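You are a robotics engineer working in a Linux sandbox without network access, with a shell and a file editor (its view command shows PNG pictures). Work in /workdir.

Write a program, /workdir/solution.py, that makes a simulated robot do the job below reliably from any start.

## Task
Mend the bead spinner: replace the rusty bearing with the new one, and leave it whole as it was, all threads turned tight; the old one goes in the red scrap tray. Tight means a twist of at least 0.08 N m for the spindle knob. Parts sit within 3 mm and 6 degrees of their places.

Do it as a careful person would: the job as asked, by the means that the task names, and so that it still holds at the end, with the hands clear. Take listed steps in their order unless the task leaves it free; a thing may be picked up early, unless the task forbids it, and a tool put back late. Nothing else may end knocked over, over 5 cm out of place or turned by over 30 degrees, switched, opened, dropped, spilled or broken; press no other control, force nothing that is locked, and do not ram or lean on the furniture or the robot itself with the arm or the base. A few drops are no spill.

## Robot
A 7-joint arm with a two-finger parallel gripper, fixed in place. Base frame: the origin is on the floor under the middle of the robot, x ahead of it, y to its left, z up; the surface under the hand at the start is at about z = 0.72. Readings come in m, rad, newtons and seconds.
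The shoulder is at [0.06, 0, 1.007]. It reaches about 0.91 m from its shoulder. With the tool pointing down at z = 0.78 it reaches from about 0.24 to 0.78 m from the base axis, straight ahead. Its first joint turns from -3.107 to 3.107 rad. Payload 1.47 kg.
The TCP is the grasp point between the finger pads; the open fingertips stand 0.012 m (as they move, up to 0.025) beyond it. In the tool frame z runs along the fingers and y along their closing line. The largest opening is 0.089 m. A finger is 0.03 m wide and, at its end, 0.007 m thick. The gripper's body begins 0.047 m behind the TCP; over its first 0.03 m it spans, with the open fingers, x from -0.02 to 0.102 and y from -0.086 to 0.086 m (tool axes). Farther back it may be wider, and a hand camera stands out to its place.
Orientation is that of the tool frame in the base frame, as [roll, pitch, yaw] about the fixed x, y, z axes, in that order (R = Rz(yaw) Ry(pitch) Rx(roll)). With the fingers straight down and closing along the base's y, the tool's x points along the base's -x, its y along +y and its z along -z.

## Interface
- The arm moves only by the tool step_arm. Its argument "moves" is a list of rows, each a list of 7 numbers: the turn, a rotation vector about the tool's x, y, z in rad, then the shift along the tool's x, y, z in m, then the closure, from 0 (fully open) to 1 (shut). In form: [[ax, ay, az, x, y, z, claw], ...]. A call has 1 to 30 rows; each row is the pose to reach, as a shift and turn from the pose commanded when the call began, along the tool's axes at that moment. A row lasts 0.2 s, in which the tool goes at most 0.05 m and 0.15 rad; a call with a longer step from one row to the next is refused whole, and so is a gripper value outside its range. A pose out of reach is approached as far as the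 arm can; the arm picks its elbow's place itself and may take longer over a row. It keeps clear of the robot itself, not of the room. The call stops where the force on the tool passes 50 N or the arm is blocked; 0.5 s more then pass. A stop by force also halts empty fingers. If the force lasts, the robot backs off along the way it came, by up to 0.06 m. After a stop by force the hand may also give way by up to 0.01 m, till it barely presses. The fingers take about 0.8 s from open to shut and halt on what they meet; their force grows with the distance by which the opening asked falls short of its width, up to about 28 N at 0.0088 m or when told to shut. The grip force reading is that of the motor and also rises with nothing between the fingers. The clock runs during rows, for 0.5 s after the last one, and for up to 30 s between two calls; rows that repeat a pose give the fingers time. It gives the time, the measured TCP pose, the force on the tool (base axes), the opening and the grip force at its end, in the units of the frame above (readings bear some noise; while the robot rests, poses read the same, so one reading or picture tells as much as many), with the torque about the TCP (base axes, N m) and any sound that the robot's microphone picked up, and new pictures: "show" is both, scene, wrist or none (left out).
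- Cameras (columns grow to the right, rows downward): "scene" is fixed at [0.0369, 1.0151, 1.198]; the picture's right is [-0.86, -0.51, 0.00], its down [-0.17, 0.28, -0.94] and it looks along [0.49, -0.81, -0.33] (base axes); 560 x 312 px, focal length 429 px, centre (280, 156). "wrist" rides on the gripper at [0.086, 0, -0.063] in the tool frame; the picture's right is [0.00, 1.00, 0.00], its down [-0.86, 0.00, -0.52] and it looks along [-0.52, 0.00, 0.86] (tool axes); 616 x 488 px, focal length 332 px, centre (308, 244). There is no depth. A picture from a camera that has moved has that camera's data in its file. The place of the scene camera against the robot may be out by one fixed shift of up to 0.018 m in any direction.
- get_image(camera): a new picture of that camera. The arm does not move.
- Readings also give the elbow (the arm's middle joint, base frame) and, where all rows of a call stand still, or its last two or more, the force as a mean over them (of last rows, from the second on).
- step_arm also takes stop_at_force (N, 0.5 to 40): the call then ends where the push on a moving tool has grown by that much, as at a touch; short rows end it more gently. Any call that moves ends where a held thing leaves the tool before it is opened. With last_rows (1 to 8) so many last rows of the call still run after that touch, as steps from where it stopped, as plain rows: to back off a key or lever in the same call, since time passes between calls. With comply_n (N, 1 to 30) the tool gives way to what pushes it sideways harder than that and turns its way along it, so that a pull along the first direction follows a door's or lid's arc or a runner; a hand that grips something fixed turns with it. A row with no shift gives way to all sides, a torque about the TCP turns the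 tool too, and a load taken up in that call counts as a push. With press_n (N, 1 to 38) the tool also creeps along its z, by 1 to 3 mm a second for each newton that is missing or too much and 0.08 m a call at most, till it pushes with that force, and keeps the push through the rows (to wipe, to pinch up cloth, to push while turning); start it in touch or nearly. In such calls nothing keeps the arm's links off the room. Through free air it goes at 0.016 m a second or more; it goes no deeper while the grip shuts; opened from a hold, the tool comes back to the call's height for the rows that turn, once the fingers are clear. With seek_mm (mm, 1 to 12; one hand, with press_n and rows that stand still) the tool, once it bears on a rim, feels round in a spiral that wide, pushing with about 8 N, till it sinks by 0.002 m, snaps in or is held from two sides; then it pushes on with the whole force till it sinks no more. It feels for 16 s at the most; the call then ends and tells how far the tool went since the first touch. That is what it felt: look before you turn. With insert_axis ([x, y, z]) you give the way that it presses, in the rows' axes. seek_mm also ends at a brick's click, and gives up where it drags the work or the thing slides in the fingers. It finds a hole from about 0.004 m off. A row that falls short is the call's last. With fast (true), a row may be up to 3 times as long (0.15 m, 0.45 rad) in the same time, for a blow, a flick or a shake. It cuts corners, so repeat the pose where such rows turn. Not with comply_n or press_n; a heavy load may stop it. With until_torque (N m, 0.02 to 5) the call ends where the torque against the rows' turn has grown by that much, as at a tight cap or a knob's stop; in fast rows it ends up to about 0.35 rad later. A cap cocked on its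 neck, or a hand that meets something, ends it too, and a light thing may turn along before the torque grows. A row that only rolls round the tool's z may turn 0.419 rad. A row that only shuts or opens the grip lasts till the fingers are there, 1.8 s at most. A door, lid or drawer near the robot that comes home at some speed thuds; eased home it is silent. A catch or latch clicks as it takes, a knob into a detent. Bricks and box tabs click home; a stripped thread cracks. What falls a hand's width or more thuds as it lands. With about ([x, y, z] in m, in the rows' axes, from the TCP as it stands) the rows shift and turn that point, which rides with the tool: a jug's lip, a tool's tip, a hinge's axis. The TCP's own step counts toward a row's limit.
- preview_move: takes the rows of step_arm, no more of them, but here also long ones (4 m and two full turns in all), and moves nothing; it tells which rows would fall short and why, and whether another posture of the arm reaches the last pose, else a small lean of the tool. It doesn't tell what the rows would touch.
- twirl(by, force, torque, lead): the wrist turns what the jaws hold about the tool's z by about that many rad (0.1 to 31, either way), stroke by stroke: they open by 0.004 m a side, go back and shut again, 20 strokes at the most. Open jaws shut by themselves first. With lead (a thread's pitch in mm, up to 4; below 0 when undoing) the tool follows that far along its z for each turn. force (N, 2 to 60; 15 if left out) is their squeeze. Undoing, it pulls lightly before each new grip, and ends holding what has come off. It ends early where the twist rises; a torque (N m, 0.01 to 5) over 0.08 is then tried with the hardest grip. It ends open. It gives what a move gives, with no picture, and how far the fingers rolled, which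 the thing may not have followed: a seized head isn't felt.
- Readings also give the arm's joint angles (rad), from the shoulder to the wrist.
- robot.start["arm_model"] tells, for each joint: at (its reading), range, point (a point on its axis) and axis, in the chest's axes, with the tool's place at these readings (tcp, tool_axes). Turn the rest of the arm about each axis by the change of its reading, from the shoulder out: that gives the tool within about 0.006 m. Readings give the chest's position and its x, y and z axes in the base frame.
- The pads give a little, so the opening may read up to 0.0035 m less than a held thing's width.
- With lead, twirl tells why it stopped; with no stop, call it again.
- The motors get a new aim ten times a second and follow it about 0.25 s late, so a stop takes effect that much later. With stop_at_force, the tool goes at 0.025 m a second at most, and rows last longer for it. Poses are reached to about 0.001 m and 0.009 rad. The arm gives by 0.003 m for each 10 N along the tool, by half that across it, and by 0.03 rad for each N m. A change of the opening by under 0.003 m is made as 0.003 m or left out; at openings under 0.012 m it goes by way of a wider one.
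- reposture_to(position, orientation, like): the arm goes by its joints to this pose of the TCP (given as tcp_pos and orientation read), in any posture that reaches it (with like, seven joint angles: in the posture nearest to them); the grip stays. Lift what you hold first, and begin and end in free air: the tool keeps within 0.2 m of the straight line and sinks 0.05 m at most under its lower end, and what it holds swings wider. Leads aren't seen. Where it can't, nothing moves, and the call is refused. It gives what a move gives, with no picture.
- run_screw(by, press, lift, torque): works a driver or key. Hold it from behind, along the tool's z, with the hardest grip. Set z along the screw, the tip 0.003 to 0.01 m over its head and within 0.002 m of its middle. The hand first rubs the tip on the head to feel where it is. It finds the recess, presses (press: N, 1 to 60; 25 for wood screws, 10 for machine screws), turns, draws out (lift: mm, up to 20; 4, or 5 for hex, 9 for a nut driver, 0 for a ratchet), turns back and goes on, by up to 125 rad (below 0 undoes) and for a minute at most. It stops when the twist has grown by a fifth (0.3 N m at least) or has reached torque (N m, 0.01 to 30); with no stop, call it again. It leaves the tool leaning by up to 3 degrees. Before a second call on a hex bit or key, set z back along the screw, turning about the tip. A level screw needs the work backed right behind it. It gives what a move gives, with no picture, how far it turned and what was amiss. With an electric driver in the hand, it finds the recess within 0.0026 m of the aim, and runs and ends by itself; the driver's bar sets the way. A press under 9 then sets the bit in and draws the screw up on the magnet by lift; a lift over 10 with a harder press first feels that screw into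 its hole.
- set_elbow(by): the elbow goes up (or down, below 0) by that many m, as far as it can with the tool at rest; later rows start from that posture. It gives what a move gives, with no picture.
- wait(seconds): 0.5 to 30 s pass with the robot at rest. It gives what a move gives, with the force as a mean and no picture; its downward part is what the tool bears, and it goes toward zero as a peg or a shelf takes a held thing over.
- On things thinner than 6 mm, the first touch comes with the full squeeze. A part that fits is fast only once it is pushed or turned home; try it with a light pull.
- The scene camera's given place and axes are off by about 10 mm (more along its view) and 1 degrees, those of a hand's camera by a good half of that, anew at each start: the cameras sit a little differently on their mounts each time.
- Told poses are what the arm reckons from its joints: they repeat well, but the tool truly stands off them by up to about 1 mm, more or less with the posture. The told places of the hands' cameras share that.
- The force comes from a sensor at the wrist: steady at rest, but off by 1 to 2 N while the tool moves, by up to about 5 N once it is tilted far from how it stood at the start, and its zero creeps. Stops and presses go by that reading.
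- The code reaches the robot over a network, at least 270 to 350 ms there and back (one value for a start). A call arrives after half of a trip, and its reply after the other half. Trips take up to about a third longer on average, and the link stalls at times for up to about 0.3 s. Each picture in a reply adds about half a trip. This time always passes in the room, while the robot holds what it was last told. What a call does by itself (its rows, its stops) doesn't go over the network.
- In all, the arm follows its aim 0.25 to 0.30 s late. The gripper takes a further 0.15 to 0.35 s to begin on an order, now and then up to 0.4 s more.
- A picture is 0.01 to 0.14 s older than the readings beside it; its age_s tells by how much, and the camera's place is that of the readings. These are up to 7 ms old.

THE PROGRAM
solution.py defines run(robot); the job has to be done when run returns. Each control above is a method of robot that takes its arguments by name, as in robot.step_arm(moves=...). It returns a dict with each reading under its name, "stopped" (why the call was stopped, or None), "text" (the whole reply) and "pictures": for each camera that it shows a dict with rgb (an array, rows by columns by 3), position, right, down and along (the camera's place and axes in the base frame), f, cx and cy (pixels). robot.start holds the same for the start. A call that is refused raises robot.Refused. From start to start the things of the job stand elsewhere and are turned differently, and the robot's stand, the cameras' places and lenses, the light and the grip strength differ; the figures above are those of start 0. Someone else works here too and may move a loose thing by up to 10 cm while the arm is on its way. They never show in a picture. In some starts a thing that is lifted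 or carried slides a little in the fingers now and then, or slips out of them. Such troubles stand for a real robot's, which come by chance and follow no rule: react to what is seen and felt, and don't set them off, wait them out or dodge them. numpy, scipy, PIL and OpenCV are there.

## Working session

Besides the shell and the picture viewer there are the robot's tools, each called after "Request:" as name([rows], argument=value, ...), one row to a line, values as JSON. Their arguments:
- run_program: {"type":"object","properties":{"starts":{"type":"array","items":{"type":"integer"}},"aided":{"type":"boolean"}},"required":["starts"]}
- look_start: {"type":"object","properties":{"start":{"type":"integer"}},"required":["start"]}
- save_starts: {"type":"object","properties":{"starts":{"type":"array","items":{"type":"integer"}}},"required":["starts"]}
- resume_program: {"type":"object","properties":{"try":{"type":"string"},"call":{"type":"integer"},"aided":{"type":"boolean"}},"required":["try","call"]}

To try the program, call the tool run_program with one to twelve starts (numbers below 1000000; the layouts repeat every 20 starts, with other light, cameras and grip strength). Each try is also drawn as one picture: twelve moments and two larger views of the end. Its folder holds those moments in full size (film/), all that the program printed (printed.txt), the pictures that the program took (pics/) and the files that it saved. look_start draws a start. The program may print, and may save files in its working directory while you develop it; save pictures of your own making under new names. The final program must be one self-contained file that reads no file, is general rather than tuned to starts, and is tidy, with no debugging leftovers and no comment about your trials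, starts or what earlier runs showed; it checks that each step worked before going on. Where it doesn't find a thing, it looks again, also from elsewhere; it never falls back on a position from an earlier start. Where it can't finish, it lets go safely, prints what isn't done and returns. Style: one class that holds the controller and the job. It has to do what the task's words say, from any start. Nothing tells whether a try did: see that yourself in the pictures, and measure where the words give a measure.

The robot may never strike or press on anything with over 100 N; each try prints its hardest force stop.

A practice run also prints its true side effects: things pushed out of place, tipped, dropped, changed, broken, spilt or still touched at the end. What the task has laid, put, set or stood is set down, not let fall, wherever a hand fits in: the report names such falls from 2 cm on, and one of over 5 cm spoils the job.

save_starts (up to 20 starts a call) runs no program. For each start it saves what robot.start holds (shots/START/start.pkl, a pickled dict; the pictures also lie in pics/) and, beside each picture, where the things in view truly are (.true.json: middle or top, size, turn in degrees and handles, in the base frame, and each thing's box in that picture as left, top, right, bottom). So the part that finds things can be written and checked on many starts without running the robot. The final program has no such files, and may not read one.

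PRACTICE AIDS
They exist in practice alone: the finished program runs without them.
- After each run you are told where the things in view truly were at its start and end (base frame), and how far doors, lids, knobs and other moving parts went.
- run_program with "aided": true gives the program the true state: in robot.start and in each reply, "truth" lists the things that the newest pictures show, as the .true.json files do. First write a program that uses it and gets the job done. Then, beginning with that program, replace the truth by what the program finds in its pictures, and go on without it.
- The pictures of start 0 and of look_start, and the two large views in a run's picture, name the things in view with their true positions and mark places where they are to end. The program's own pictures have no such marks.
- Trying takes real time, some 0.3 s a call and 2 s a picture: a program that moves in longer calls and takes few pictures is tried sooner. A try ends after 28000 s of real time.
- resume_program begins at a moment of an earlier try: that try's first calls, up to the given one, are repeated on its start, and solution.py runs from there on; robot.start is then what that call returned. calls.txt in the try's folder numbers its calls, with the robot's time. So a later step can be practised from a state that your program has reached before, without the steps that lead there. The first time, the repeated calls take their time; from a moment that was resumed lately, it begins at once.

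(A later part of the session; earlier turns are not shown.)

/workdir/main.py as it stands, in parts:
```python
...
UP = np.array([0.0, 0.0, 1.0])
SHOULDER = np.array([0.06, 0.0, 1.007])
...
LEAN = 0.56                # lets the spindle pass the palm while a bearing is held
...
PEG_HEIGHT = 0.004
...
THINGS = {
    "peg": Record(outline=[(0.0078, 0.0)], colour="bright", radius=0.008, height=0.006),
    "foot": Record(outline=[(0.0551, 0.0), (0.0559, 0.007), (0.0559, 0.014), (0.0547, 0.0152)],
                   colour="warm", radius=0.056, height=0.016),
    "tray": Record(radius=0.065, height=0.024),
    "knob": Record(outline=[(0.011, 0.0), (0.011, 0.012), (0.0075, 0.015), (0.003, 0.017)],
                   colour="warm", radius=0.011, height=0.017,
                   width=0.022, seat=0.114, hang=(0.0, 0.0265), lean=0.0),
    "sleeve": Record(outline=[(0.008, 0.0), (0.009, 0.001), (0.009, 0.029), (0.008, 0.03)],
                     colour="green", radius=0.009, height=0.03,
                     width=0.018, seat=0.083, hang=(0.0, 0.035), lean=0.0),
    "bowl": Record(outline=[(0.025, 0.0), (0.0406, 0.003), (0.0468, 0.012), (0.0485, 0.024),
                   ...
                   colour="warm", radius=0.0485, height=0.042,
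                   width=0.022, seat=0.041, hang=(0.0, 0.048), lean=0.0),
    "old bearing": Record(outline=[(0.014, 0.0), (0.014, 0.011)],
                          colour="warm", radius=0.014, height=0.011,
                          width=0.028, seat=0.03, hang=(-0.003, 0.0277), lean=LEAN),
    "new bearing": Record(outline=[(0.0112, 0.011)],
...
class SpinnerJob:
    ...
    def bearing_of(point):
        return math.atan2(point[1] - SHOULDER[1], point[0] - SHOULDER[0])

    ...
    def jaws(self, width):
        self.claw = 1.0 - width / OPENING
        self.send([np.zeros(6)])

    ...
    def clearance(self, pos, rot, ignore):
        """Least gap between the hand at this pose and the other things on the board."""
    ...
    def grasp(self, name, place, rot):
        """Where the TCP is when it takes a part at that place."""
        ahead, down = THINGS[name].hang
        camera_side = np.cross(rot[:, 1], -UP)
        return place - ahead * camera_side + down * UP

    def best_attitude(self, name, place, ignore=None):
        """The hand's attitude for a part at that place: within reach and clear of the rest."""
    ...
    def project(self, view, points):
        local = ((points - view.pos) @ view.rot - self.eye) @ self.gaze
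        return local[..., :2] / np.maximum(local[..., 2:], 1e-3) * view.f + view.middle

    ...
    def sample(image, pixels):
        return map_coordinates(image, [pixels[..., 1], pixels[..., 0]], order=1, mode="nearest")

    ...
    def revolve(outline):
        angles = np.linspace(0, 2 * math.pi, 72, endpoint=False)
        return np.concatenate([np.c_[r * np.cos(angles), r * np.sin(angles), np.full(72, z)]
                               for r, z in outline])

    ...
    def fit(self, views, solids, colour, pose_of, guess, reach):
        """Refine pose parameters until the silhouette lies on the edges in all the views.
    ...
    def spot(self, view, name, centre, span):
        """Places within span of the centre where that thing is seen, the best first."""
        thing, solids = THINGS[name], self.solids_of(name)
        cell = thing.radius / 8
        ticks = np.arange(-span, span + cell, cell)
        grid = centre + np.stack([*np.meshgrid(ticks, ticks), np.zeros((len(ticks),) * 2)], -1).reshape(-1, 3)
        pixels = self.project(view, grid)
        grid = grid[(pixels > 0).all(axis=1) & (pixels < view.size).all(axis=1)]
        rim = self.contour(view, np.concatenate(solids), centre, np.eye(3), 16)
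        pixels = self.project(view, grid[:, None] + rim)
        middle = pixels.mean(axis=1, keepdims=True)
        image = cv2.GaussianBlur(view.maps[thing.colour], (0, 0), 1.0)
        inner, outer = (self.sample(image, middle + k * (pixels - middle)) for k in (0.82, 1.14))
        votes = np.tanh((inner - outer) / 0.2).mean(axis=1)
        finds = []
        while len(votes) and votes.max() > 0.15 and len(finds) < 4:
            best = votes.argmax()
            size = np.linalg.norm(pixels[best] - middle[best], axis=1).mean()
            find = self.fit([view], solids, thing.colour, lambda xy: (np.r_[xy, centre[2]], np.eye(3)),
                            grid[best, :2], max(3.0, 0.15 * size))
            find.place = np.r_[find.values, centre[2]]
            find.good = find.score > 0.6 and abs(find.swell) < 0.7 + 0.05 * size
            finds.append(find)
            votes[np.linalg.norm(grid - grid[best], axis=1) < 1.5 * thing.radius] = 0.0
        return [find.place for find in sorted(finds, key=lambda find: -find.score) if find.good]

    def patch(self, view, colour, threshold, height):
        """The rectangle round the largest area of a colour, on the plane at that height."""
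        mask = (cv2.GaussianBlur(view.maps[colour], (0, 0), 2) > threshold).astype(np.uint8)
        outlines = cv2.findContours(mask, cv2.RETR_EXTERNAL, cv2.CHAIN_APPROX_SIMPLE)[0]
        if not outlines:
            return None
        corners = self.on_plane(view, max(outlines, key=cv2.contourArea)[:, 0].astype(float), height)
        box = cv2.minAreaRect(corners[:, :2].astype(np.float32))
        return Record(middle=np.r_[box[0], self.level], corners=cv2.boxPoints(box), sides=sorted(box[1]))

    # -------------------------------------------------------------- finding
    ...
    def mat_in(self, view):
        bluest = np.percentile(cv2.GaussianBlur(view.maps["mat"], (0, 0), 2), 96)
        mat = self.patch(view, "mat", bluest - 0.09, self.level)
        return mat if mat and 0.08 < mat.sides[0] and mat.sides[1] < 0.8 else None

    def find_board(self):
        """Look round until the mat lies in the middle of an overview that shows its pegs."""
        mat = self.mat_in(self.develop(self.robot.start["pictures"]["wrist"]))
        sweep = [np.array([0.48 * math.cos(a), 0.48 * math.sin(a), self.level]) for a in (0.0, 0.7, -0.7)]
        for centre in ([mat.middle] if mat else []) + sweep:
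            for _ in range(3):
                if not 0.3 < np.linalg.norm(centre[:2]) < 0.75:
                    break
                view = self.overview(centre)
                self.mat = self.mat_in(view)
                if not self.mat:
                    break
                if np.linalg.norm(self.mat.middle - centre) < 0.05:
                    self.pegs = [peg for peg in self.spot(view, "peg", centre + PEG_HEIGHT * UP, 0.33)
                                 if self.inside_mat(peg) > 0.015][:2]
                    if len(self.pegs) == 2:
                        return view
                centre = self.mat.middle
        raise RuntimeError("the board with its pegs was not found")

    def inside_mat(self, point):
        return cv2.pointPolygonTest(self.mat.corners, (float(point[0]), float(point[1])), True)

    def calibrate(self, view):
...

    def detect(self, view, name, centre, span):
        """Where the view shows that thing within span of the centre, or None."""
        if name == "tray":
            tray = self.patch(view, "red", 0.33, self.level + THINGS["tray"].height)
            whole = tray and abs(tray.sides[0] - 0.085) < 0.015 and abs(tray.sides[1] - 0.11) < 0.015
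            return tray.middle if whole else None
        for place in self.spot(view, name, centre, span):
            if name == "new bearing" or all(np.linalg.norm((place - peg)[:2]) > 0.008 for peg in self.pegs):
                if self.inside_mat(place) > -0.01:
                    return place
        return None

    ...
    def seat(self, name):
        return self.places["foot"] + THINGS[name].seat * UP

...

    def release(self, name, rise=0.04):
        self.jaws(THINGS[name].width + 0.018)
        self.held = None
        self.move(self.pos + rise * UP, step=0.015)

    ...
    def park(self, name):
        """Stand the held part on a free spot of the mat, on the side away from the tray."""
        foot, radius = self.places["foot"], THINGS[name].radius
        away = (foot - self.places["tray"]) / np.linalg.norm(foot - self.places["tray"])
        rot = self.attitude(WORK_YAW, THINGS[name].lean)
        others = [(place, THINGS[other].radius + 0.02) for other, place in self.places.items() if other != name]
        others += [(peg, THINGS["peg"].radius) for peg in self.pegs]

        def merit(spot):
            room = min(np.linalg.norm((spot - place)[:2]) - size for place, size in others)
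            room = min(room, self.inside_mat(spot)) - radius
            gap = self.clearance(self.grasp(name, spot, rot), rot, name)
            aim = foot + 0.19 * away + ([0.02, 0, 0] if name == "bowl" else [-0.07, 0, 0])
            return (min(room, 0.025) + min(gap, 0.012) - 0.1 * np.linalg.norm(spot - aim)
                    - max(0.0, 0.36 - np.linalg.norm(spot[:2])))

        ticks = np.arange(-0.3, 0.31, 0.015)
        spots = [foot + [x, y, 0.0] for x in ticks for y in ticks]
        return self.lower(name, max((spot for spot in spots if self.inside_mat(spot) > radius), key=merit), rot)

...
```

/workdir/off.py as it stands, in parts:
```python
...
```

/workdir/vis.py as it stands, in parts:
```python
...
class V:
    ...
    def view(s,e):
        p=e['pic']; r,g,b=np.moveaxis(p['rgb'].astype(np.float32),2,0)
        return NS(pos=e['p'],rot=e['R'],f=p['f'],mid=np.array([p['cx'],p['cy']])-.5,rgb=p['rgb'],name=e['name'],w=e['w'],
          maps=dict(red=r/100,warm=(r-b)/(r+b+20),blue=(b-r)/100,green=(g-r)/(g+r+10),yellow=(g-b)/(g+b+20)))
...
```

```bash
        s.log = []; s.T = {}; s.ncall = 0; s.ctx = []; s.fresh = set(); s.rel = None
        super().__init__(robot)
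    def p(s, *a): print('%6.1f #%d' % (s.reply['time_s'], s.ncall), ' ' * len(s.ctx), *a, flush=True)
    def truths(s, reply):
        s.fresh = set()
        for o in reply.get('truth') or []:
            for k, n in TRUE.items():
                if o['name'] == n and 'centre' in o:
                    c = np.array(o['centre']); old = s.T.get(k)
                    if old is not None and k != s.held and np.linalg.norm(c - old[0]) > .0025: s.p('!! TRUE', k, 'moved', old[0], '->', c, 'tilt', o.get('tilt'), 'yaw', o.get('yaw'))
                    s.T[k] = (c, o.get('tilt'), o.get('yaw')); s.fresh.add(k)
        if s.held in s.fresh:
            c, tilt, yaw = s.T[s.held]; rel = s.rot.T @ (c - HALF[s.held] * UP - s.pos) - s.hold
            if s.rel is None or np.linalg.norm(rel - s.rel[0]) > .0016 or abs(tilt - s.rel[1]) > 1.5:
                s.p('HOLD' if s.rel is None else '!! HOLD', s.held, 'true-believed', (rel * 1000).round(1), 'tilt', tilt, 'z', c[2], 'w', s.width); s.rel = (rel, tilt)
        if not s.held: s.rel = None
    def note(s, reply):
        super().note(reply); s.ncall += 1; s.truths(reply)
        snd = [l for l in reply.get('text', '').split('\n') if 'sound' in l or 'heard' in l]
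        if snd: s.p('!! SOUND', snd)
        if s.stopped: s.p('stop', s.stopped[:70], 'z', s.pos[2].round(4), 'F', reply['ft_force'])
        if 'fingers rolled' in reply: s.p('rolled', reply['fingers rolled'], 'z', s.pos[2], 'w', s.width, 'T', reply['torque'])
    def look(s):
        d = s.robot.get_image(camera='wrist'); s.ncall += 1; s.truths(d); pic = d['pictures']['wrist']
        s.log.append(dict(name='/'.join(s.ctx[-2:]), pic=pic, p=s.pos, R=s.rot, w=s.width, T=dict(s.T), held=s.held, hold=s.hold, stack=list(s.stack),
                          places=dict(s.places), eye=s.eye, gaze=s.gaze, level=s.level, q=s.reply['joint angles'], t=s.reply['time_s'], pegs=list(s.pegs), mat=s.mat and vars(s.mat)))
        return s.develop(pic)
    def detect(s, view, name, centre, span):
        t = time.process_time(); r = super().detect(view, name, centre, span)
        s.p('pic', len(s.log) - 1, 'detect', name, span, r, '' if r is None or name not in s.T else 'err %s' % ((r - s.T[name][0] + HALF[name] * UP) * 1000).round(1), 'cpu %.1f' % (time.process_time() - t), 'q', np.round(s.reply['joint angles'], 1))
        return r
def _wrap(n):
    def f(s, *a, **k):
        lab = n + ''.join(' ' + x for x in a if isinstance(x, str)); s.p('>', lab); s.ctx.append(lab)
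        try: r = getattr(SpinnerJob, n)(s, *a, **k)
        finally: s.ctx.pop()
        if isinstance(r, (bool, np.bool_, tuple)) and (n in ('calibrate', 'tighten', 'rest_height') or not r): s.p('<', lab, r, 'w', s.width, 'T', s.reply['torque'])
        if n == 'calibrate': s.p('eye', s.eye, 'level', s.level, 'pegs', np.ravel(s.pegs))
        return r
    setattr(Dbg, n, f)
for _n in 'find_board calibrate search draw_off pick_up park discard thread_on screw_on tighten rest_height clamp'.split():
    if hasattr(SpinnerJob, _n): _wrap(_n)
def run(robot):
    j = Dbg(robot)
    try: j.run()
    except Exception: traceback.print_exc(); print(traceback.format_exc())
    finally:
        j.look(); j.p('END', {k: (v[0].tolist(), v[1], v[2]) for k, v in j.T.items()})
        pickle.dump(j.log, open('log.pkl', 'wb'))
E
cat > off.py <<'E'
import pickle,importlib.util,numpy as np,cv2,time,glob
from main import *
np.set_printoptions(precision=4,suppress=True,linewidth=200)
def job(start=None):
    st=start or dict(tcp_pos=[0,0,1],orientation=[3.14,0,3.14],grip_width=.0889)
    return SpinnerJob(Record(start=st))
def at(j,e,state=True):
    j.pos,j.rot,j.width=e['p'],e['R'],e['w']
    if state and 'eye' in e:
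        j.eye,j.gaze,j.level,j.held,j.hold,j.stack,j.places,j.pegs=e['eye'],e['gaze'],e['level'],e['held'],e['hold'],list(e['stack']),dict(e['places']),e['pegs']
        j.mat=e['mat'] and Record(**e['mat'])
    return j.develop(e['pic'])
def log(run): return pickle.load(open(f'{run}/log.pkl' if '/' in run else glob.glob(f'runs/{run}')[-1]+'/log.pkl','rb'))
E
cat > t5.py <<'E'
from off import *
for st in range(20):
    s=pickle.load(open(f'shots/{st}/start.pkl','rb')); j=job(s); v=j.develop(s['pictures']['wrist']); m=j.mat_in(v)
    g=cv2.GaussianBlur(v.maps['mat'],(0,0),2); r=cv2.GaussianBlur(v.maps['red'],(0,0),2)
    print(st,m and (m.middle.round(3),np.round(m.sides,3)),np.percentile(g,[50,80,96,99]).round(2),'red',np.percentile(r,[50,90,98,99.8]).round(2),end=' ')
    t=j.patch(v,'red',.33,.768); print(t and (t.middle.round(3),np.round(t.sides,3)))
for st in (1,6,12,18):
    L=log(f'013_start{st}'); j=job(); v=at(j,L[0]); j.mat=j.mat_in(v); c=j.mat.middle; print(st,c,j.mat.sides)
    t=time.time(); j.pegs=j.spot(v,'peg',c+.004*UP,.33); print(' pegs',j.pegs,time.time()-t)
    for n in ('foot','tray','new bearing'):
        t=time.time(); print(' ',n,j.detect(v,n,c,.33),time.time()-t)
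E
python3 t5.py
```

```text
0 (array([0.448, 0.253, 0.744]), array([0.277, 0.57 ])) [-0.06  0.08  0.09  0.1 ] red [0.05 0.15 0.44 0.59] (array([0.497, 0.448, 0.744]), array([0.087, 0.117]))
1 (array([0.397, 0.156, 0.744]), array([0.258, 0.562])) [-0.    0.13  0.15  0.15] red [-0.01  0.09  0.13  0.48] (array([0.441, 0.344, 0.744]), array([0.082, 0.113]))
2 (array([0.44 , 0.308, 0.744]), array([0.29 , 0.587])) [-0.03  0.11  0.13  0.13] red [0.01 0.09 0.13 0.52] (array([0.498, 0.511, 0.744]), array([0.091, 0.116]))
3 (array([0.486, 0.203, 0.744]), array([0.284, 0.549])) [-0.03  0.11  0.12  0.13] red [-0.    0.1   0.13  0.5 ] (array([0.546, 0.393, 0.744]), array([0.088, 0.092]))
4 (array([0.427, 0.225, 0.744]), array([0.285, 0.561])) [-0.02  0.12  0.13  0.14] red [0.01 0.1  0.26 0.5 ] (array([0.485, 0.418, 0.744]), array([0.086, 0.107]))
5 (array([0.433, 0.223, 0.744]), array([0.288, 0.582])) [-0.03  0.11  0.13  0.13] red [0.01 0.11 0.15 0.53] (array([0.489, 0.423, 0.744]), array([0.089, 0.115]))
6 (array([0.434, 0.263, 0.744]), array([0.288, 0.582])) [-0.05  0.01  0.1   0.11] red [0.02 0.1  0.15 0.46] (array([0.485, 0.466, 0.744]), array([0.102, 0.109]))
7 (array([0.431, 0.212, 0.744]), array([0.281, 0.354])) [-0.02  0.02  0.12  0.22] red [-0.    0.11  0.14  0.17] None
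8 (array([0.433, 0.26 , 0.744]), array([0.284, 0.581])) [-0.04  0.01  0.11  0.12] red [0.02 0.09 0.15 0.46] (array([0.476, 0.463, 0.744]), array([0.097, 0.105]))
9 (array([0.484, 0.257, 0.744]), array([0.285, 0.581])) [-0.06 -0.02  0.09  0.1 ] red [0.03 0.09 0.15 0.45] (array([0.533, 0.46 , 0.744]), array([0.097, 0.106]))
10 (array([0.399, 0.166, 0.744]), array([0.266, 0.567])) [-0.02  0.12  0.13  0.14] red [-0.03  0.08  0.12  0.48] (array([0.452, 0.356, 0.744]), array([0.083, 0.118]))
11 (array([0.387, 0.066, 0.744]), array([0.268, 0.375])) [-0.    0.12  0.14  0.22] red [-0.03  0.1   0.13  0.17] None
12 (array([0.483, 0.313, 0.744]), array([0.282, 0.569])) [-0.06 -0.03  0.08  0.09] red [0.04 0.12 0.17 0.46] (array([0.533, 0.51 , 0.744]), array([0.095, 0.106]))
13 (array([0.457, 0.162, 0.744]), array([0.251, 0.389])) [0.01 0.05 0.16 0.26] red [-0.03  0.08  0.11  0.14] None
14 (array([0.433, 0.073, 0.744]), array([0.214, 0.396])) [-0.    0.02  0.15  0.15] red [-0.02  0.08  0.09  0.14] None
15 (array([0.432, 0.255, 0.744]), array([0.282, 0.581])) [-0.07 -0.    0.11  0.12] red [0.05 0.11 0.15 0.47] (array([0.484, 0.459, 0.744]), array([0.092, 0.107]))
16 (array([0.43 , 0.27 , 0.744]), array([0.282, 0.573])) [-0.02  0.03  0.14  0.15] red [0.02 0.09 0.15 0.45] (array([0.482, 0.469, 0.744]), array([0.095, 0.107]))
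17 (array([0.447, 0.258, 0.744]), array([0.286, 0.581])) [-0.06  0.07  0.11  0.12] red [0.04 0.11 0.15 0.49] (array([0.499, 0.461, 0.744]), array([0.094, 0.109]))
18 (array([0.432, 0.199, 0.744]), array([0.29 , 0.333])) [0.   0.05 0.15 0.25] red [-0.04  0.09  0.12  0.16] None
19 (array([0.436, 0.265, 0.744]), array([0.278, 0.568])) [-0.06 -0.01  0.11  0.12] red [0.04 0.11 0.13 0.44] (array([0.49 , 0.463, 0.744]), array([0.088, 0.105]))
1 [0.3837 0.1605 0.744 ] [0.27794793248176575, 0.5618064403533936]
 pegs [array([ 0.3064, -0.0552,  0.748 ]), array([0.306 , 0.0233, 0.748 ]), array([0.3046, 0.3011, 0.748 ]), array([0.6687, 0.0769, 0.748 ])] 2.6744558811187744
  foot [0.4325 0.1611 0.744 ] 0.1261613368988037
  tray [0.4395 0.3545 0.744 ] 0.0023543834686279297
  new bearing [0.3044 0.2989 0.744 ] 0.8332061767578125
6 [0.4323 0.2623 0.744 ] [0.2892712950706482, 0.5851035714149475]
 pegs [array([0.3523, 0.0366, 0.748 ]), array([0.3498, 0.4079, 0.748 ]), array([0.3517, 0.118 , 0.748 ])] 2.5232677459716797
  foot [0.484  0.2614 0.744 ] 0.15076375007629395
  tray [0.4915 0.4639 0.744 ] 0.002738475799560547
  new bearing [0.3499 0.4055 0.744 ] 1.016355276107788
12 [0.4854 0.3129 0.744 ] [0.27956363558769226, 0.5653839707374573]
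 pegs [array([0.4063, 0.0961, 0.748 ]), array([0.4065, 0.1751, 0.748 ]), array([0.4071, 0.4551, 0.748 ])] 2.546400785446167
  foot [0.5351 0.3129 0.744 ] 0.10619831085205078
  tray [0.5435 0.5077 0.744 ] 0.0021359920501708984
  new bearing [0.407  0.4528 0.744 ] 0.6998403072357178
18 [0.4398 0.3175 0.744 ] [0.291924387216568, 0.5889837741851807]
 pegs [array([0.3607, 0.0901, 0.748 ]), array([0.3595, 0.1724, 0.748 ]), array([0.3553, 0.4643, 0.748 ])] 2.183081865310669
  foot [0.4918 0.3184 0.744 ] 0.09737801551818848
  tray [0.4969 0.5217 0.744 ] 0.0015392303466796875
  new bearing [0.3553 0.4619 0.744 ] 0.7482731342315674
```

```bash
cd /workdir && python3 - <<'E'
s=open('main.py').read()
s=s.replace('''                    self.pegs = [peg for peg in self.spot(view, "peg", centre + PEG_HEIGHT * UP, 0.33)
                                 if self.inside_mat(peg) > 0.015][:2]
''','''                    wood = cv2.GaussianBlur(view.maps["warm"], (0, 0), 3)
                    self.pegs = sorted(self.spot(view, "peg", centre + PEG_HEIGHT * UP, 0.33),
                                       key=lambda peg: -self.sample(wood, self.project(view, peg[None]))[0])[:2]
''')
s=s.replace('''        pixels = self.project(view, grid)
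        grid = grid[(pixels > 0).all(axis=1) & (pixels < view.size).all(axis=1)]
''','''        pixels = self.project(view, grid)
        grid = grid[(pixels > 0).all(axis=1) & (pixels < view.size).all(axis=1) & (self.inside_mat(grid) > 0)]
''')
s=s.replace('''    def inside_mat(self, point):
        return cv2.pointPolygonTest(self.mat.corners, (float(point[0]), float(point[1])), True)
''','''    def inside_mat(self, points):
        """How far points lie inside the mat's edge."""
        local = (points - self.mat.middle) @ Rotation.from_euler("z", self.mat.heading).as_matrix()
        return (self.mat.sides / 2 - np.abs(local[..., :2])).min(axis=-1)
''')
s=s.replace('''        box = cv2.minAreaRect(corners[:, :2].astype(np.float32))
        return Record(middle=np.r_[box[0], self.level], corners=cv2.boxPoints(box), sides=sorted(box[1]))
''','''        middle, sides, degrees = cv2.minAreaRect(corners[:, :2].astype(np.float32))
        return Record(middle=np.r_[middle, self.level], sides=np.sort(sides),
                      heading=math.radians(degrees + 90 * (sides[0] > sides[1])))
''')
s=s.replace('''            tray = self.patch(view, "red", 0.33, self.level + THINGS["tray"].height)
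            whole = tray and abs(tray.sides[0] - 0.085) < 0.015 and abs(tray.sides[1] - 0.11) < 0.015
            return tray.middle if whole else None
''','''            return self.tray_in(view)
''')
s=s.replace('''                if self.inside_mat(place) > -0.01:
                    return place
''','''                return place
''')
s=s.replace('''    def detect(self, view''','''    def tray_in(self, view):
        tray = THINGS["tray"]
        patch = self.patch(view, tray.colour, 0.33, self.level + tray.height / 2)
        if not patch or patch.sides[0] < 0.05:
            return None
        box = np.concatenate([self.revolve(tray.outline)[::3] + [x, y, 0.0]
                              for x in (-tray.corner[0], tray.corner[0]) for y in (-tray.corner[1], tray.corner[1])])
        find = self.fit([view], [box], tray.colour,
                        lambda v: (np.r_[v[:2], self.level], Rotation.from_euler("z", v[2]).as_matrix()),
                        [*patch.middle[:2], patch.heading], 10)
        self.dbg = find
        return np.r_[find.values[:2], self.level] if find.score > 0.5 else None

    def detect(self, view''')
s=s.replace('''    "tray": Record(radius=0.065, height=0.024),''','''    "tray": Record(outline=[(0.01, 0.0), (0.01, 0.024)], corner=(0.0325, 0.045),
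                   colour="red", radius=0.065, height=0.024),''')
open('main.py','w').write(s)
E
cat > t5.py <<'E'
from off import *
for st in (1,6,12,18):
    L=log(f'013_start{st}'); j=job(); v=at(j,L[0]); j.mat=j.mat_in(v); c=j.mat.middle; print(st,j.mat)
    t=time.time(); j.pegs=j.spot(v,'peg',c+.004*UP,.33); print(' pegs',j.pegs,time.time()-t)
    for n in ('foot','tray','new bearing'):
        t=time.time(); print(' ',n,j.detect(v,n,c,.33),time.time()-t)
    print(j.dbg)
    t=time.time(); j.pegs=j.pegs[:2]; j.places={n:j.detect(v,n,c,.33) for n in ('foot','tray','new bearing')}
    j.lower=lambda n,p,r:(print('park',n,p-j.places['foot']),j.places.__setitem__(n,p))
    for n in ('knob','sleeve','bowl'):
        j.stack.remove(n); t=time.time(); j.park(n); print(time.time()-t)
    for n,p,ig in (('old bearing',j.seat('old bearing'),None),('old bearing',j.places['tray']+.004*UP,'tray'),('new bearing',j.places['new bearing']+.004*UP,None),('knob',j.places['knob'],None),('sleeve',j.places['sleeve'],None),('bowl',j.places['bowl'],None)):
        R=j.best_attitude(n,p,ig); print(n,np.degrees(math.atan2(-R[1,0],-R[0,0])).round(),np.degrees(j.bearing_of(p)).round(),j.clearance(j.grasp(n,p,R),R,ig or n).round(3),np.linalg.norm(j.grasp(n,p,R)-.247*R[:,2]-SHOULDER).round(3))
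E
python3 t5.py
```

```text
1 namespace(middle=array([0.3837, 0.1605, 0.744 ]), sides=array([0.2779, 0.5618]), heading=0.005438241524969056)
 pegs [array([ 0.3064, -0.0552,  0.748 ]), array([0.306 , 0.0233, 0.748 ]), array([0.3046, 0.3011, 0.748 ])] 0.8671984672546387
  foot [0.4325 0.1611 0.744 ] 0.09586429595947266
  tray [0.4429 0.3587 0.744 ] 0.01712489128112793
  new bearing [0.3044 0.2989 0.744 ] 0.22767925262451172
namespace(values=array([0.4429, 0.3587, 3.1494]), score=np.float64(0.9154929577464789), swell=np.float64(-2.0180598989657725))
park knob [-0.06  -0.195  0.   ]
0.1506049633026123
park sleeve [ 0.    -0.225  0.   ]
0.16257476806640625
park bowl [ 0.03  -0.135  0.   ]
0.10780715942382812
old bearing -67.0 23.0 0.013 0.427
old bearing -47.0 43.0 0.048 0.542
new bearing -39.0 51.0 0.044 0.409
knob -90.0 -6.0 0.012 0.314
sleeve -90.0 -10.0 0.018 0.378
bowl -90.0 4.0 0.016 0.405
6 namespace(middle=array([0.4323, 0.2623, 0.744 ]), sides=array([0.2893, 0.5851]), heading=0.006414181873563813)
 pegs [array([0.3523, 0.0366, 0.748 ]), array([0.3498, 0.4079, 0.748 ]), array([0.3517, 0.118 , 0.748 ])] 0.7588465213775635
  foot [0.484  0.2614 0.744 ] 0.07089900970458984
  tray [0.4963 0.4682 0.744 ] 0.013868093490600586
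  new bearing [0.3499 0.4055 0.744 ] 0.2642829418182373
namespace(values=array([ 0.4963,  0.4682, -0.0015]), score=np.float64(0.8142857142857143), swell=np.float64(0.2184689551269505))
park knob [-0.075 -0.195  0.   ]
0.2216179370880127
park sleeve [-0.135 -0.165  0.   ]
0.16877508163452148
park bowl [ 0.015 -0.15   0.   ]
0.11127257347106934
old bearing -58.0 32.0 0.013 0.516
old bearing -43.0 47.0 0.052 0.654
new bearing -24.0 54.0 -0.005 0.49
knob -113.0 11.0 0.015 0.355
sleeve -90.0 18.0 0.018 0.305
bowl -90.0 14.0 0.029 0.454
12 namespace(middle=array([0.4854, 0.3129, 0.744 ]), sides=array([0.2796, 0.5654]), heading=3.139434427842393)
 pegs [array([0.4063, 0.0961, 0.748 ]), array([0.4065, 0.1751, 0.748 ]), array([0.4071, 0.4551, 0.748 ])] 0.7511439323425293
  foot [0.5351 0.3129 0.744 ] 0.06107592582702637
  tray [0.5477 0.5118 0.744 ] 0.013569355010986328
  new bearing [0.407  0.4528 0.744 ] 0.23348164558410645
namespace(values=array([ 0.5477,  0.5118, -0.0061]), score=np.float64(0.855072463768116), swell=np.float64(-1.4955164697293148))
park knob [-0.075 -0.195  0.   ]
0.16177845001220703
park sleeve [-0.15 -0.18  0.  ]
0.17219042778015137
park bowl [ 0.015 -0.15   0.   ]
0.1067197322845459
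old bearing -57.0 33.0 0.013 0.584
old bearing -21.0 46.0 0.013 0.667
new bearing -37.0 53.0 0.046 0.586
knob -113.0 16.0 0.016 0.417
sleeve -90.0 22.0 0.018 0.352
bowl -90.0 18.0 0.029 0.517
18 namespace(middle=array([0.4398, 0.3175, 0.744 ]), sides=array([0.2919, 0.589 ]), heading=0.014605087507184786)
 pegs [array([0.3607, 0.0901, 0.748 ]), array([0.3595, 0.1724, 0.748 ]), array([0.3553, 0.4643, 0.748 ])] 0.7958765029907227
  foot [0.4918 0.3184 0.744 ] 0.07420063018798828
  tray [0.5016 0.5263 0.744 ] 0.01458883285522461
  new bearing [0.3553 0.4619 0.744 ] 0.44486331939697266
namespace(values=array([0.5016, 0.5263, 0.0197]), score=np.float64(0.8208955223880597), swell=np.float64(0.32097084018486494))
park knob [-0.075 -0.195  0.   ]
0.2402784824371338
park sleeve [-0.015 -0.225  0.   ]
0.2587308883666992
park bowl [ 0.03  -0.135  0.   ]
0.173112154006958
old bearing -54.0 36.0 0.013 0.553
old bearing 6.0 50.0 0.018 0.599
new bearing -33.0 57.0 0.053 0.565
knob -90.0 19.0 0.012 0.378
sleeve -90.0 13.0 0.018 0.428
bowl -90.0 22.0 0.016 0.498
```

```bash
cd /workdir && python3 - <<'E'
s=open('main.py').read()
s=s.replace('''        foot, radius = self.places["foot"], THINGS[name].radius
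        away = (foot - self.places["tray"]) / np.linalg.norm(foot - self.places["tray"])
''','''        middle, radius = np.r_[self.mat.middle[:2], self.level], THINGS[name].radius
        across, along = Rotation.from_euler("z", self.mat.heading).as_matrix().T[:2]
        across, along = across * np.sign(across @ middle), along * np.sign(along @ (middle - self.places["tray"]))
        aim = middle + THINGS[name].parking @ np.array([across, along])
''')
s=s.replace('''            aim = foot + 0.19 * away + ([0.02, 0, 0] if name == "bowl" else [-0.07, 0, 0])
''','')
s=s.replace("spots = [foot + [x, y, 0.0]","spots = [aim + [x, y, 0.0]")
s=s.replace("hang=(0.0, 0.0265), lean=0.0)","hang=(0.0, 0.0265), lean=0.0, parking=(-0.005, 0.24))")
s=s.replace("hang=(0.0, 0.035), lean=0.0)","hang=(0.0, 0.035), lean=0.0, parking=(0.08, 0.24))")
s=s.replace("hang=(0.0, 0.048), lean=0.0)","hang=(0.0, 0.048), lean=0.0, parking=(0.03, 0.145))")
s=s.replace("lean=LEAN)","lean=LEAN, parking=(-0.07, -0.05))")
s=s.replace("        self.dbg = find\n","")
s=s.replace('''    def release(self, name, rise=0.04):
        self.jaws(THINGS[name].width + 0.018)''','''    def release(self, name, rise=0.04):
        self.jaws(THINGS[name].width + 0.01)''')
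open('main.py','w').write(s)
E
sed -i 's/print(j.dbg)/pass/' t5.py; python3 t5.py | grep -v -e pegs -e namespace | cut -c1-80 | head -36; cat main.py dbg.py > solution.py
```

```text
  foot [0.4325 0.1611 0.744 ] 0.10277819633483887
  tray [0.4429 0.3587 0.744 ] 0.021277189254760742
  new bearing [0.3044 0.2989 0.744 ] 0.3076004981994629
park knob [-0.0525 -0.2407  0.    ]
0.18446779251098633
park sleeve [ 0.0325 -0.2402  0.    ]
0.19689297676086426
park bowl [-0.018  -0.1455  0.    ]
0.1663227081298828
old bearing -67.0 23.0 0.013 0.427
old bearing -47.0 43.0 0.048 0.542
new bearing -39.0 51.0 0.044 0.409
knob -90.0 -14.0 0.026 0.33
sleeve -90.0 -11.0 0.031 0.413
bowl -90.0 3.0 0.025 0.356
  foot [0.484  0.2614 0.744 ] 0.14291763305664062
  tray [0.4963 0.4682 0.744 ] 0.029340505599975586
  new bearing [0.3499 0.4055 0.744 ] 0.41454505920410156
park knob [-0.0552 -0.2391  0.    ]
0.2191753387451172
park sleeve [ 0.0298 -0.2385  0.    ]
0.22813129425048828
park bowl [-0.0208 -0.1438  0.    ]
0.19454050064086914
old bearing -58.0 32.0 0.013 0.516
old bearing -43.0 47.0 0.052 0.654
new bearing -24.0 54.0 -0.005 0.49
knob -90.0 3.0 0.026 0.37
sleeve -90.0 3.0 0.031 0.455
bowl -90.0 16.0 0.023 0.421
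  foot [0.5351 0.3129 0.744 ] 0.12910103797912598
  tray [0.5477 0.5118 0.744 ] 0.03018927574157715
  new bearing [0.407  0.4528 0.744 ] 0.3835599422454834
park knob [-0.0552 -0.24    0.    ]
0.10223054885864258
park sleeve [ 0.0298 -0.2402  0.    ]
```

Request:
run_program(starts=[1,3,6,12], aided=true)

```text
start 1: the program ran to its end; ended at 461 s after 106 calls; force stops 1, the hardest at 50 N; side effects: none; picture: runs/014_start1/film.png
truly, at the start (base frame, m): new bearing middle [0.305, 0.304, 0.753], turned -90.0 degrees; spinner bowl middle [0.435, 0.164, 0.806], turned -90.0 degrees; twirl grip middle [0.435, 0.164, 0.842], turned -90.0 degrees; spindle knob middle [0.435, 0.164, 0.867], turned -90.0 degrees; red scrap tray top [0.445, 0.364, 0.748], turned 90.0 degrees; spinner foot middle [0.435, 0.164, 0.806], turned -90.0 degrees; bead spinner project board middle [0.385, 0.164, 0.737], turned -90.0 degrees
truly, at the end (base frame, m): new bearing middle [0.305, 0.304, 0.753], turned -90.0 degrees; spinner bowl middle [0.43, 0.163, 0.806], turned -23.0 degrees; twirl grip middle [0.466, -0.077, 0.759], turned -23.0 degrees; spindle knob middle [0.382, -0.082, 0.752], turned 149.0 degrees; red scrap tray top [0.445, 0.364, 0.748], turned 90.0 degrees; spinner foot middle [0.429, 0.163, 0.806], turned -21.0 degrees; bead spinner project board middle [0.385, 0.164, 0.737], turned -90.0 degrees; red scrap tray middle [0.445, 0.364, 0.756], turned -90.0 degrees; bead spinner leaflet middle [0.707, 0.212, 0.853], turned -89.0 degrees
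01 [0.4344 0.164  0.7441] err [-0.6 -0.   0.1] cpu 0.0 q [ 0.2 -0.1  0.2  2.4  0.   0.9 -1.2]
 261.6 #58   > clamp knob
 336.7 #63   HOLD knob true-believed [ 0.1 -0.  -4.9] tilt 0 z 0.873 w 0.0324
 336.7 #63   rolled -14.137 z 0.8863 w 0.0324 T [-0.03, 0.0, -0.01]
 343.3 #68   pic 13 detect foot 0.01 [0.4342 0.1641 0.7441] err [-0.8  0.1  0.1] cpu 0.0 q [ 0.2 -0.1  0.2  2.4  0.   0.9 -1.2]
 343.3 #68   > clamp knob
 391.6 #73   !! TRUE bowl moved [0.435 0.164 0.806] -> [0.43  0.162 0.806] tilt 0 yaw -23.0
 391.6 #73   !! TRUE sleeve moved [0.435 0.164 0.842] -> [0.43  0.162 0.842] tilt 0 yaw -23.0
 391.6 #73   !! TRUE foot moved [0.435 0.164 0.806] -> [0.43  0.163 0.806] tilt 0 yaw -21.0
 391.6 #73   HOLD knob true-believed [-6.6  0.2 -2.4] tilt 1 z 0.878 w 0.0216
 391.6 #73   stop it has come off its thread and is still held z 0.894 F [-0.2, -0.1, -0.2]
 391.6 #73   rolled -7.854 z 0.894 w 0.0216 T [0.02, -0.04, -0.02]
 395.3 #75  > park knob
 403.3 #78   stop stopped in row 8: the force on the tool passed its limit at 50 N (the  z 0.7689 F [-0.7, -0.2, 1.0]
 405.1 #79   !! HOLD knob true-believed [-5.4  0.7 -1.1] tilt 0 z 0.752 w 0.0316
 406.8 #80  > draw_off sleeve
 413.1 #84   pic 14 detect foot 0.01 [0.4296 0.1626 0.7441] err [-0.4 -0.4  0.1] cpu 0.0 q [ 0.3 -0.2  0.2  2.3  0.   1.  -1.2]
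 413.1 #84   > clamp sleeve
 424.4 #89   HOLD sleeve true-believed [-0.4  0.4  0.2] tilt 1 z 0.901 w 0.0179
 424.4 #89  > park sleeve
 432.4 #92   stop stopped in row 8: the force on the tool changed by as much as was aske z 0.7798 F [-0.8, 0.4, 2.9]
 435.6 #94  > draw_off bowl
 441.9 #98   pic 15 detect foot 0.01 [0.4298 0.1627 0.7441] err [-0.2 -0.3  0.1] cpu 0.0 q [ 0.3 -0.2  0.1  2.3  0.   1.  -1.2]
 441.9 #98   > clamp bowl
 454.8 #103   HOLD bowl true-believed [ 0.2  0.1 43.8] tilt 0 z 0.806 w 0.0081
 454.8 #103   stop stopped in row 11: the held thing left the tool; the commanded pose is z 0.8772 F [2.3, 1.1, 0.1]
Stopped: the bowl sticks on the spindle. Not done: take the bowl off; put the rusty bearing in the tray; fit the new bearing; put the bowl back; put the sleeve back; screw the knob tight.
 456.3 #104  !! HOLD bowl true-believed [ 1.4  2.  44.3] tilt 0 z 0.806 w 0.0316
 460.2 #107  END {'new bearing': ([0.305, 0.304, 0.753], 0, -90.0), 'bowl': ([0.43, 0.163, 0.806], 0, -23.0), 'sleeve': ([0.466, -0.077, 0.759], 0, -23.0), 'knob': ([0.382, -0.082, 0.752], 0, 149.0), 'foot': ([0.429, 0.163, 0.806], 0, -21.0), 'tray': ([0.445, 0.364, 0.756], 0, -90.0)}

start 3: the program ran to its end; ended at 428 s after 142 calls; force stops 0; side effects: spinner worn was dropped, not set down; picture: runs/014_start3/film.png
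truly, at the start (base frame, m): new bearing middle [0.405, 0.354, 0.753], turned -90.0 degrees; spinner bowl middle [0.535, 0.214, 0.806], turned -90.0 degrees; twirl grip middle [0.535, 0.214, 0.842], turned -90.0 degrees; spindle knob middle [0.535, 0.214, 0.867], turned -90.0 degrees; red scrap tray top [0.545, 0.414, 0.748], turned 90.0 degrees; spinner foot middle [0.535, 0.214, 0.806], turned -90.0 degrees; bead spinner project board middle [0.485, 0.214, 0.737], turned -90.0 degrees; bead spinner leaflet middle [0.808, 0.225, 0.853], turned -99.0 degrees
truly, at the end (base frame, m): new bearing middle [0.405, 0.354, 0.753], turned -90.0 degrees; spinner bowl middle [0.516, 0.068, 0.765], turned -90.0 degrees; twirl grip middle [0.566, -0.027, 0.759], turned -90.0 degrees; spindle knob middle [0.481, -0.025, 0.752], turned -78.0 degrees; rusty bearing middle [0.435, 0.214, 0.749], turned -99.0 degrees; red scrap tray top [0.545, 0.414, 0.748], turned 90.0 degrees; spinner foot middle [0.535, 0.214, 0.806], turned -90.0 degrees; bead spinner project board middle [0.485, 0.214, 0.737], turned -90.0 degrees; red scrap tray middle [0.545, 0.414, 0.756], turned -90.0 degrees; bead spinner leaflet middle [0.808, 0.225, 0.853], turned -99.0 degrees
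tilt 0 z 0.749 w 0.0889
 384.4 #121    !! HOLD old bearing true-believed [-106.6   -0.6  305.6] tilt 0 z 0.749 w 0.0889
 385.4 #123    pic 22 detect tray 0.33 [0.5489 0.4161 0.745 ] err [3.9 2.1 1. ] cpu 0.0 q [ 0.4  0.2  0.1  1.4  0.1  1.8 -2.7]
 389.1 #124   !! HOLD old bearing true-believed [  91.5 -217.5  180.2] tilt 0 z 0.749 w 0.0889
 390.4 #125   !! HOLD old bearing true-believed [  88.2 -218.4  181.3] tilt 0 z 0.749 w 0.0889
 390.4 #126   pic 23 detect tray 0.01 None  cpu 0.0 q [ 0.8  0.7 -0.   1.2 -0.6  1.4 -1.3]
 390.4 #126   pic 23 detect tray 0.12 None  cpu 0.0 q [ 0.8  0.7 -0.   1.2 -0.6  1.4 -1.3]
 390.4 #126   > search tray
 392.8 #127    !! HOLD old bearing true-believed [ 132.2 -219.8  253.7] tilt 0 z 0.749 w 0.0889
 395.5 #128    !! HOLD old bearing true-believed [-105.9   -1.9  305.4] tilt 0 z 0.749 w 0.0889
 396.7 #130    pic 24 detect tray 0.33 [0.5486 0.416  0.745 ] err [3.6 2.  1. ] cpu 0.0 q [ 0.4  0.2  0.   1.4  0.1  1.8 -2.7]
 400.5 #131   !! HOLD old bearing true-believed [  90.4 -217.1  180.6] tilt 0 z 0.749 w 0.0889
 401.8 #132   !! HOLD old bearing true-believed [  89.6 -216.5  182.2] tilt 0 z 0.749 w 0.0889
 401.8 #133   pic 25 detect tray 0.01 None  cpu 0.0 q [ 0.8  0.7 -0.   1.2 -0.5  1.4 -1.3]
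 401.8 #133   pic 25 detect tray 0.12 None  cpu 0.0 q [ 0.8  0.7 -0.   1.2 -0.5  1.4 -1.3]
 401.8 #133   > search tray
 404.1 #134    !! HOLD old bearing true-believed [ 134.4 -216.3  253.1] tilt 0 z 0.749 w 0.0889
 406.5 #135    !! HOLD old bearing true-believed [-106.5   -0.4  305.7] tilt 0 z 0.749 w 0.0889
 407.6 #137    pic 26 detect tray 0.33 [0.5492 0.4165 0.745 ] err [4.2 2.5 1. ] cpu 0.0 q [ 0.4  0.2  0.   1.4  0.1  1.8 -2.7]
Stopped: could not get a steady sight of the tray. Not done: put the rusty bearing in the tray; fit the new bearing; put the bowl back; put the sleeve back; screw the knob tight.
 415.0 #138  !! HOLD old bearing true-believed [-55.5   0.6 165.5] tilt 0 z 0.749 w 0.0889
 421.4 #139  !! HOLD old bearing true-believed [-10.7   0.1  44.8] tilt 0 z 0.749 w 0.0889
 421.4 #139  stop stopped in row 28: the force on the tool changed by as much as was ask z 0.809 F [-0.8, -0.1, 0.7]
 427.8 #143  END {'new bearing': ([0.405, 0.354, 0.753], 0, -90.0), 'bowl': ([0.516, 0.068, 0.765], 0, -90.0), 'sleeve': ([0.566, -0.027, 0.759], 0, -90.0), 'knob': ([0.481, -0.025, 0.752], 0, -78.0), 'foot': ([0.535, 0.214, 0.806], 0, -90.0), 'tray': ([0.545, 0.414, 0.756], 0, -90.0), 'old bearing': ([0.435, 0.214, 0.749], 0, -99.0)}

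start 6: the program ran to its end; ended at 421 s after 142 calls; force stops 0; side effects: spinner worn was dropped, not set down; picture: runs/014_start6/film.png
truly, at the start (base frame, m): new bearing middle [0.355, 0.404, 0.753], turned -90.0 degrees; spinner bowl middle [0.485, 0.264, 0.806], turned -90.0 degrees; twirl grip middle [0.485, 0.264, 0.842], turned -90.0 degrees; spindle knob middle [0.485, 0.264, 0.867], turned -90.0 degrees; red scrap tray top [0.495, 0.464, 0.748], turned 90.0 degrees
truly, at the end (base frame, m): new bearing middle [0.355, 0.404, 0.753], turned -90.0 degrees; spinner bowl middle [0.466, 0.116, 0.765], turned -90.0 degrees; twirl grip middle [0.515, 0.021, 0.759], turned -90.0 degrees; spindle knob middle [0.43, 0.021, 0.752], turned -69.0 degrees; rusty bearing middle [0.327, 0.263, 0.749], turned -128.0 degrees; red scrap tray top [0.495, 0.464, 0.748], turned 90.0 degrees; spinner foot middle [0.485, 0.264, 0.806], turned -90.0 degrees; bead spinner project board middle [0.435, 0.264, 0.737], turned -90.0 degrees; red scrap tray middle [0.495, 0.464, 0.756], turned -90.0 degrees; bead spinner leaflet middle [0.737, 0.306, 0.853], turned -97.0 degrees
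7   !! HOLD old bearing true-believed [ 147.3 -264.2  145.2] tilt 180 z 0.749 w 0.0883
 374.1 #118   !! HOLD old bearing true-believed [ 147.3 -262.5  148.3] tilt 180 z 0.749 w 0.0883
 374.1 #119   pic 21 detect tray 0.01 None  cpu 0.0 q [ 0.9  0.6 -0.1  1.2 -0.5  1.4 -1.4]
 374.1 #119   pic 21 detect tray 0.12 None  cpu 0.0 q [ 0.9  0.6 -0.1  1.2 -0.5  1.4 -1.4]
 374.1 #119   > search tray
 379.6 #123    !! HOLD old bearing true-believed [-59.7   2.6 333.5] tilt 180 z 0.749 w 0.0883
 379.6 #123    pic 22 detect tray 0.33 [0.4991 0.4629 0.7456] err [ 4.1 -1.1  1.6] cpu 0.0 q [ 0.6  0.1 -0.   1.5  0.2  1.8 -2.6]
 383.1 #124   !! HOLD old bearing true-believed [ 147.3 -263.1  146.5] tilt 180 z 0.749 w 0.0883
 384.3 #126   pic 23 detect tray 0.01 None  cpu 0.0 q [ 1.   0.6 -0.1  1.2 -0.5  1.4 -1.3]
 384.3 #126   pic 23 detect tray 0.12 None  cpu 0.0 q [ 1.   0.6 -0.1  1.2 -0.5  1.4 -1.3]
 384.3 #126   > search tray
 389.9 #130    !! HOLD old bearing true-believed [-61.2   3.2 333.9] tilt 180 z 0.749 w 0.0883
 389.9 #130    pic 24 detect tray 0.33 [0.4986 0.4633 0.7456] err [ 3.6 -0.7  1.6] cpu 0.0 q [ 0.6  0.1 -0.   1.5  0.2  1.8 -2.6]
 393.3 #131   !! HOLD old bearing true-believed [ 148.3 -264.2  144.9] tilt 180 z 0.749 w 0.0883
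 394.5 #133   pic 25 detect tray 0.01 None  cpu 0.0 q [ 1.   0.6 -0.1  1.2 -0.5  1.4 -1.3]
 394.5 #133   pic 25 detect tray 0.12 None  cpu 0.0 q [ 1.   0.6 -0.1  1.2 -0.5  1.4 -1.3]
 394.5 #133   > search tray
 400.0 #137    !! HOLD old bearing true-believed [-60.6   3.4 333.9] tilt 180 z 0.749 w 0.0883
 400.0 #137    pic 26 detect tray 0.33 [0.499  0.4624 0.7456] err [ 4.  -1.6  1.6] cpu 0.0 q [ 0.6  0.1 -0.   1.5  0.2  1.8 -2.6]
Stopped: could not get a steady sight of the tray. Not done: put the rusty bearing in the tray; fit the new bearing; put the bowl back; put the sleeve back; screw the knob tight.
 407.4 #138  !! HOLD old bearing true-believed [ -9.    3.2 194.1] tilt 180 z 0.749 w 0.0883
 414.1 #139  !! HOLD old bearing true-believed [38.2  3.6 64.4] tilt 180 z 0.749 w 0.0883
 414.1 #139  stop stopped in row 30: the force on the tool changed by as much as was ask z 0.8107 F [-0.5, -0.5, 0.4]
 420.0 #143  END {'new bearing': ([0.355, 0.404, 0.753], 0, -90.0), 'bowl': ([0.466, 0.116, 0.765], 0, -90.0), 'sleeve': ([0.515, 0.021, 0.759], 0, -90.0), 'knob': ([0.43, 0.021, 0.752], 0, -69.0), 'foot': ([0.485, 0.264, 0.806], 0, -90.0), 'tray': ([0.495, 0.464, 0.756], 0, -90.0), 'old bearing': ([0.327, 0.263, 0.749], 180, -128.0)}

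start 12: the program ran to its end; ended at 365 s after 107 calls; force stops 0; side effects: none; picture: runs/014_start12/film.png
truly, at the start (base frame, m): new bearing middle [0.405, 0.454, 0.753], turned -90.0 degrees; spinner bowl middle [0.535, 0.314, 0.806], turned -90.0 degrees; twirl grip middle [0.535, 0.314, 0.842], turned -90.0 degrees; spindle knob middle [0.535, 0.314, 0.867], turned -90.0 degrees; red scrap tray top [0.545, 0.514, 0.748], turned 90.0 degrees
truly, at the end (base frame, m): new bearing middle [0.405, 0.454, 0.753], turned -90.0 degrees; spinner bowl middle [0.516, 0.17, 0.765], turned -90.0 degrees; twirl grip middle [0.565, 0.075, 0.759], turned -90.0 degrees; spindle knob middle [0.48, 0.074, 0.752], turned 148.0 degrees; red scrap tray top [0.542, 0.514, 0.748], turned 89.0 degrees; red scrap tray middle [0.542, 0.514, 0.756], turned -91.0 degrees; spinner foot middle [0.535, 0.314, 0.806], turned -90.0 degrees; bead spinner leaflet middle [0.781, 0.302, 0.853], turned -91.0 degrees; bead spinner project board middle [0.485, 0.314, 0.737], turned -90.0 degrees
#53   HOLD knob true-believed [-0.4 -1.3  0.4] tilt 0 z 0.878 w 0.0215
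 244.6 #53   stop it has come off its thread and is still held z 0.8968 F [0.4, -0.4, -0.6]
 244.6 #53   rolled -8.552 z 0.8968 w 0.0215 T [0.06, 0.06, -0.01]
 248.3 #55   !! HOLD knob true-believed [-0.2  0.7  1.1] tilt 1 z 0.894 w 0.0215
 248.3 #55  > park knob
 256.3 #58   stop stopped in row 8: the force on the tool changed by as much as was aske z 0.7716 F [0.0, -0.7, 0.3]
 259.4 #60  > draw_off sleeve
 265.7 #64   pic 12 detect foot 0.01 [0.5342 0.3143 0.7447] err [-0.8  0.3  0.7] cpu 0.0 q [ 0.2  0.4  0.4  1.7 -0.2  1.1 -0.9]
 265.7 #64   > clamp sleeve
 276.5 #69   HOLD sleeve true-believed [-0.5  0.3  1. ] tilt 0 z 0.901 w 0.0181
 276.5 #69  > park sleeve
 284.4 #72   stop stopped in row 8: the force on the tool changed by as much as was aske z 0.7794 F [-0.3, -0.6, 0.3]
 287.4 #74  > draw_off bowl
 293.4 #78   pic 13 detect foot 0.01 [0.534  0.3143 0.7447] err [-1.   0.3  0.7] cpu 0.0 q [ 0.2  0.4  0.4  1.7 -0.2  1.1 -0.9]
 293.4 #78   > clamp bowl
 307.7 #83   HOLD bowl true-believed [0.2 1.2 0.8] tilt 0 z 0.907 w 0.0218
 307.7 #83  > park bowl
 314.9 #86   stop stopped in row 8: the force on the tool changed by as much as was aske z 0.7929 F [-0.1, -0.6, -0.1]
 318.0 #88  > draw_off old bearing
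 323.6 #92   pic 14 detect foot 0.01 [0.5347 0.3143 0.7447] err [-0.3  0.3  0.7] cpu 0.0 q [ 0.5  0.5  0.4  1.6 -0.8  1.3 -1. ]
 323.6 #92   > clamp old bearing
 339.6 #97   HOLD old bearing true-believed [ 1.6 -0.   2.3] tilt 2 z 0.89 w 0.0278
 339.6 #97  > discard old bearing
 343.5 #100   pic 15 detect tray 0.01 None  cpu 0.0 q [ 0.7  0.9  0.4  0.8 -0.9  1.4 -1.7]
 343.5 #100   pic 15 detect tray 0.12 None  cpu 0.0 q [ 0.7  0.9  0.4  0.8 -0.9  1.4 -1.7]
 343.5 #100   > search tray
Stopped: it found no way there; nothing moved. Not done: put the rusty bearing in the tray; fit the new bearing; put the bowl back; put the sleeve back; screw the knob tight.
 358.4 #103  stop stopped in row 24: the force on the tool changed by as much as was ask z 0.7824 F [0.2, -0.9, -0.7]
 359.9 #104  !! HOLD old bearing true-believed [ 6.8  0.7 10.5] tilt 0 z 0.749 w 0.0377
 364.7 #107  END {'new bearing': ([0.405, 0.454, 0.753], 0, -90.0), 'bowl': ([0.516, 0.17, 0.765], 0, -90.0), 'sleeve': ([0.565, 0.075, 0.759], 0, -90.0), 'knob': ([0.48, 0.074, 0.752], 0, 148.0), 'foot': ([0.535, 0.314, 0.806], 0, -90.0), 'tray': ([0.542, 0.514, 0.756], 0, -91.0), 'old bearing': ([0.602, 0.495, 0.749], 0, -54.0)}
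```

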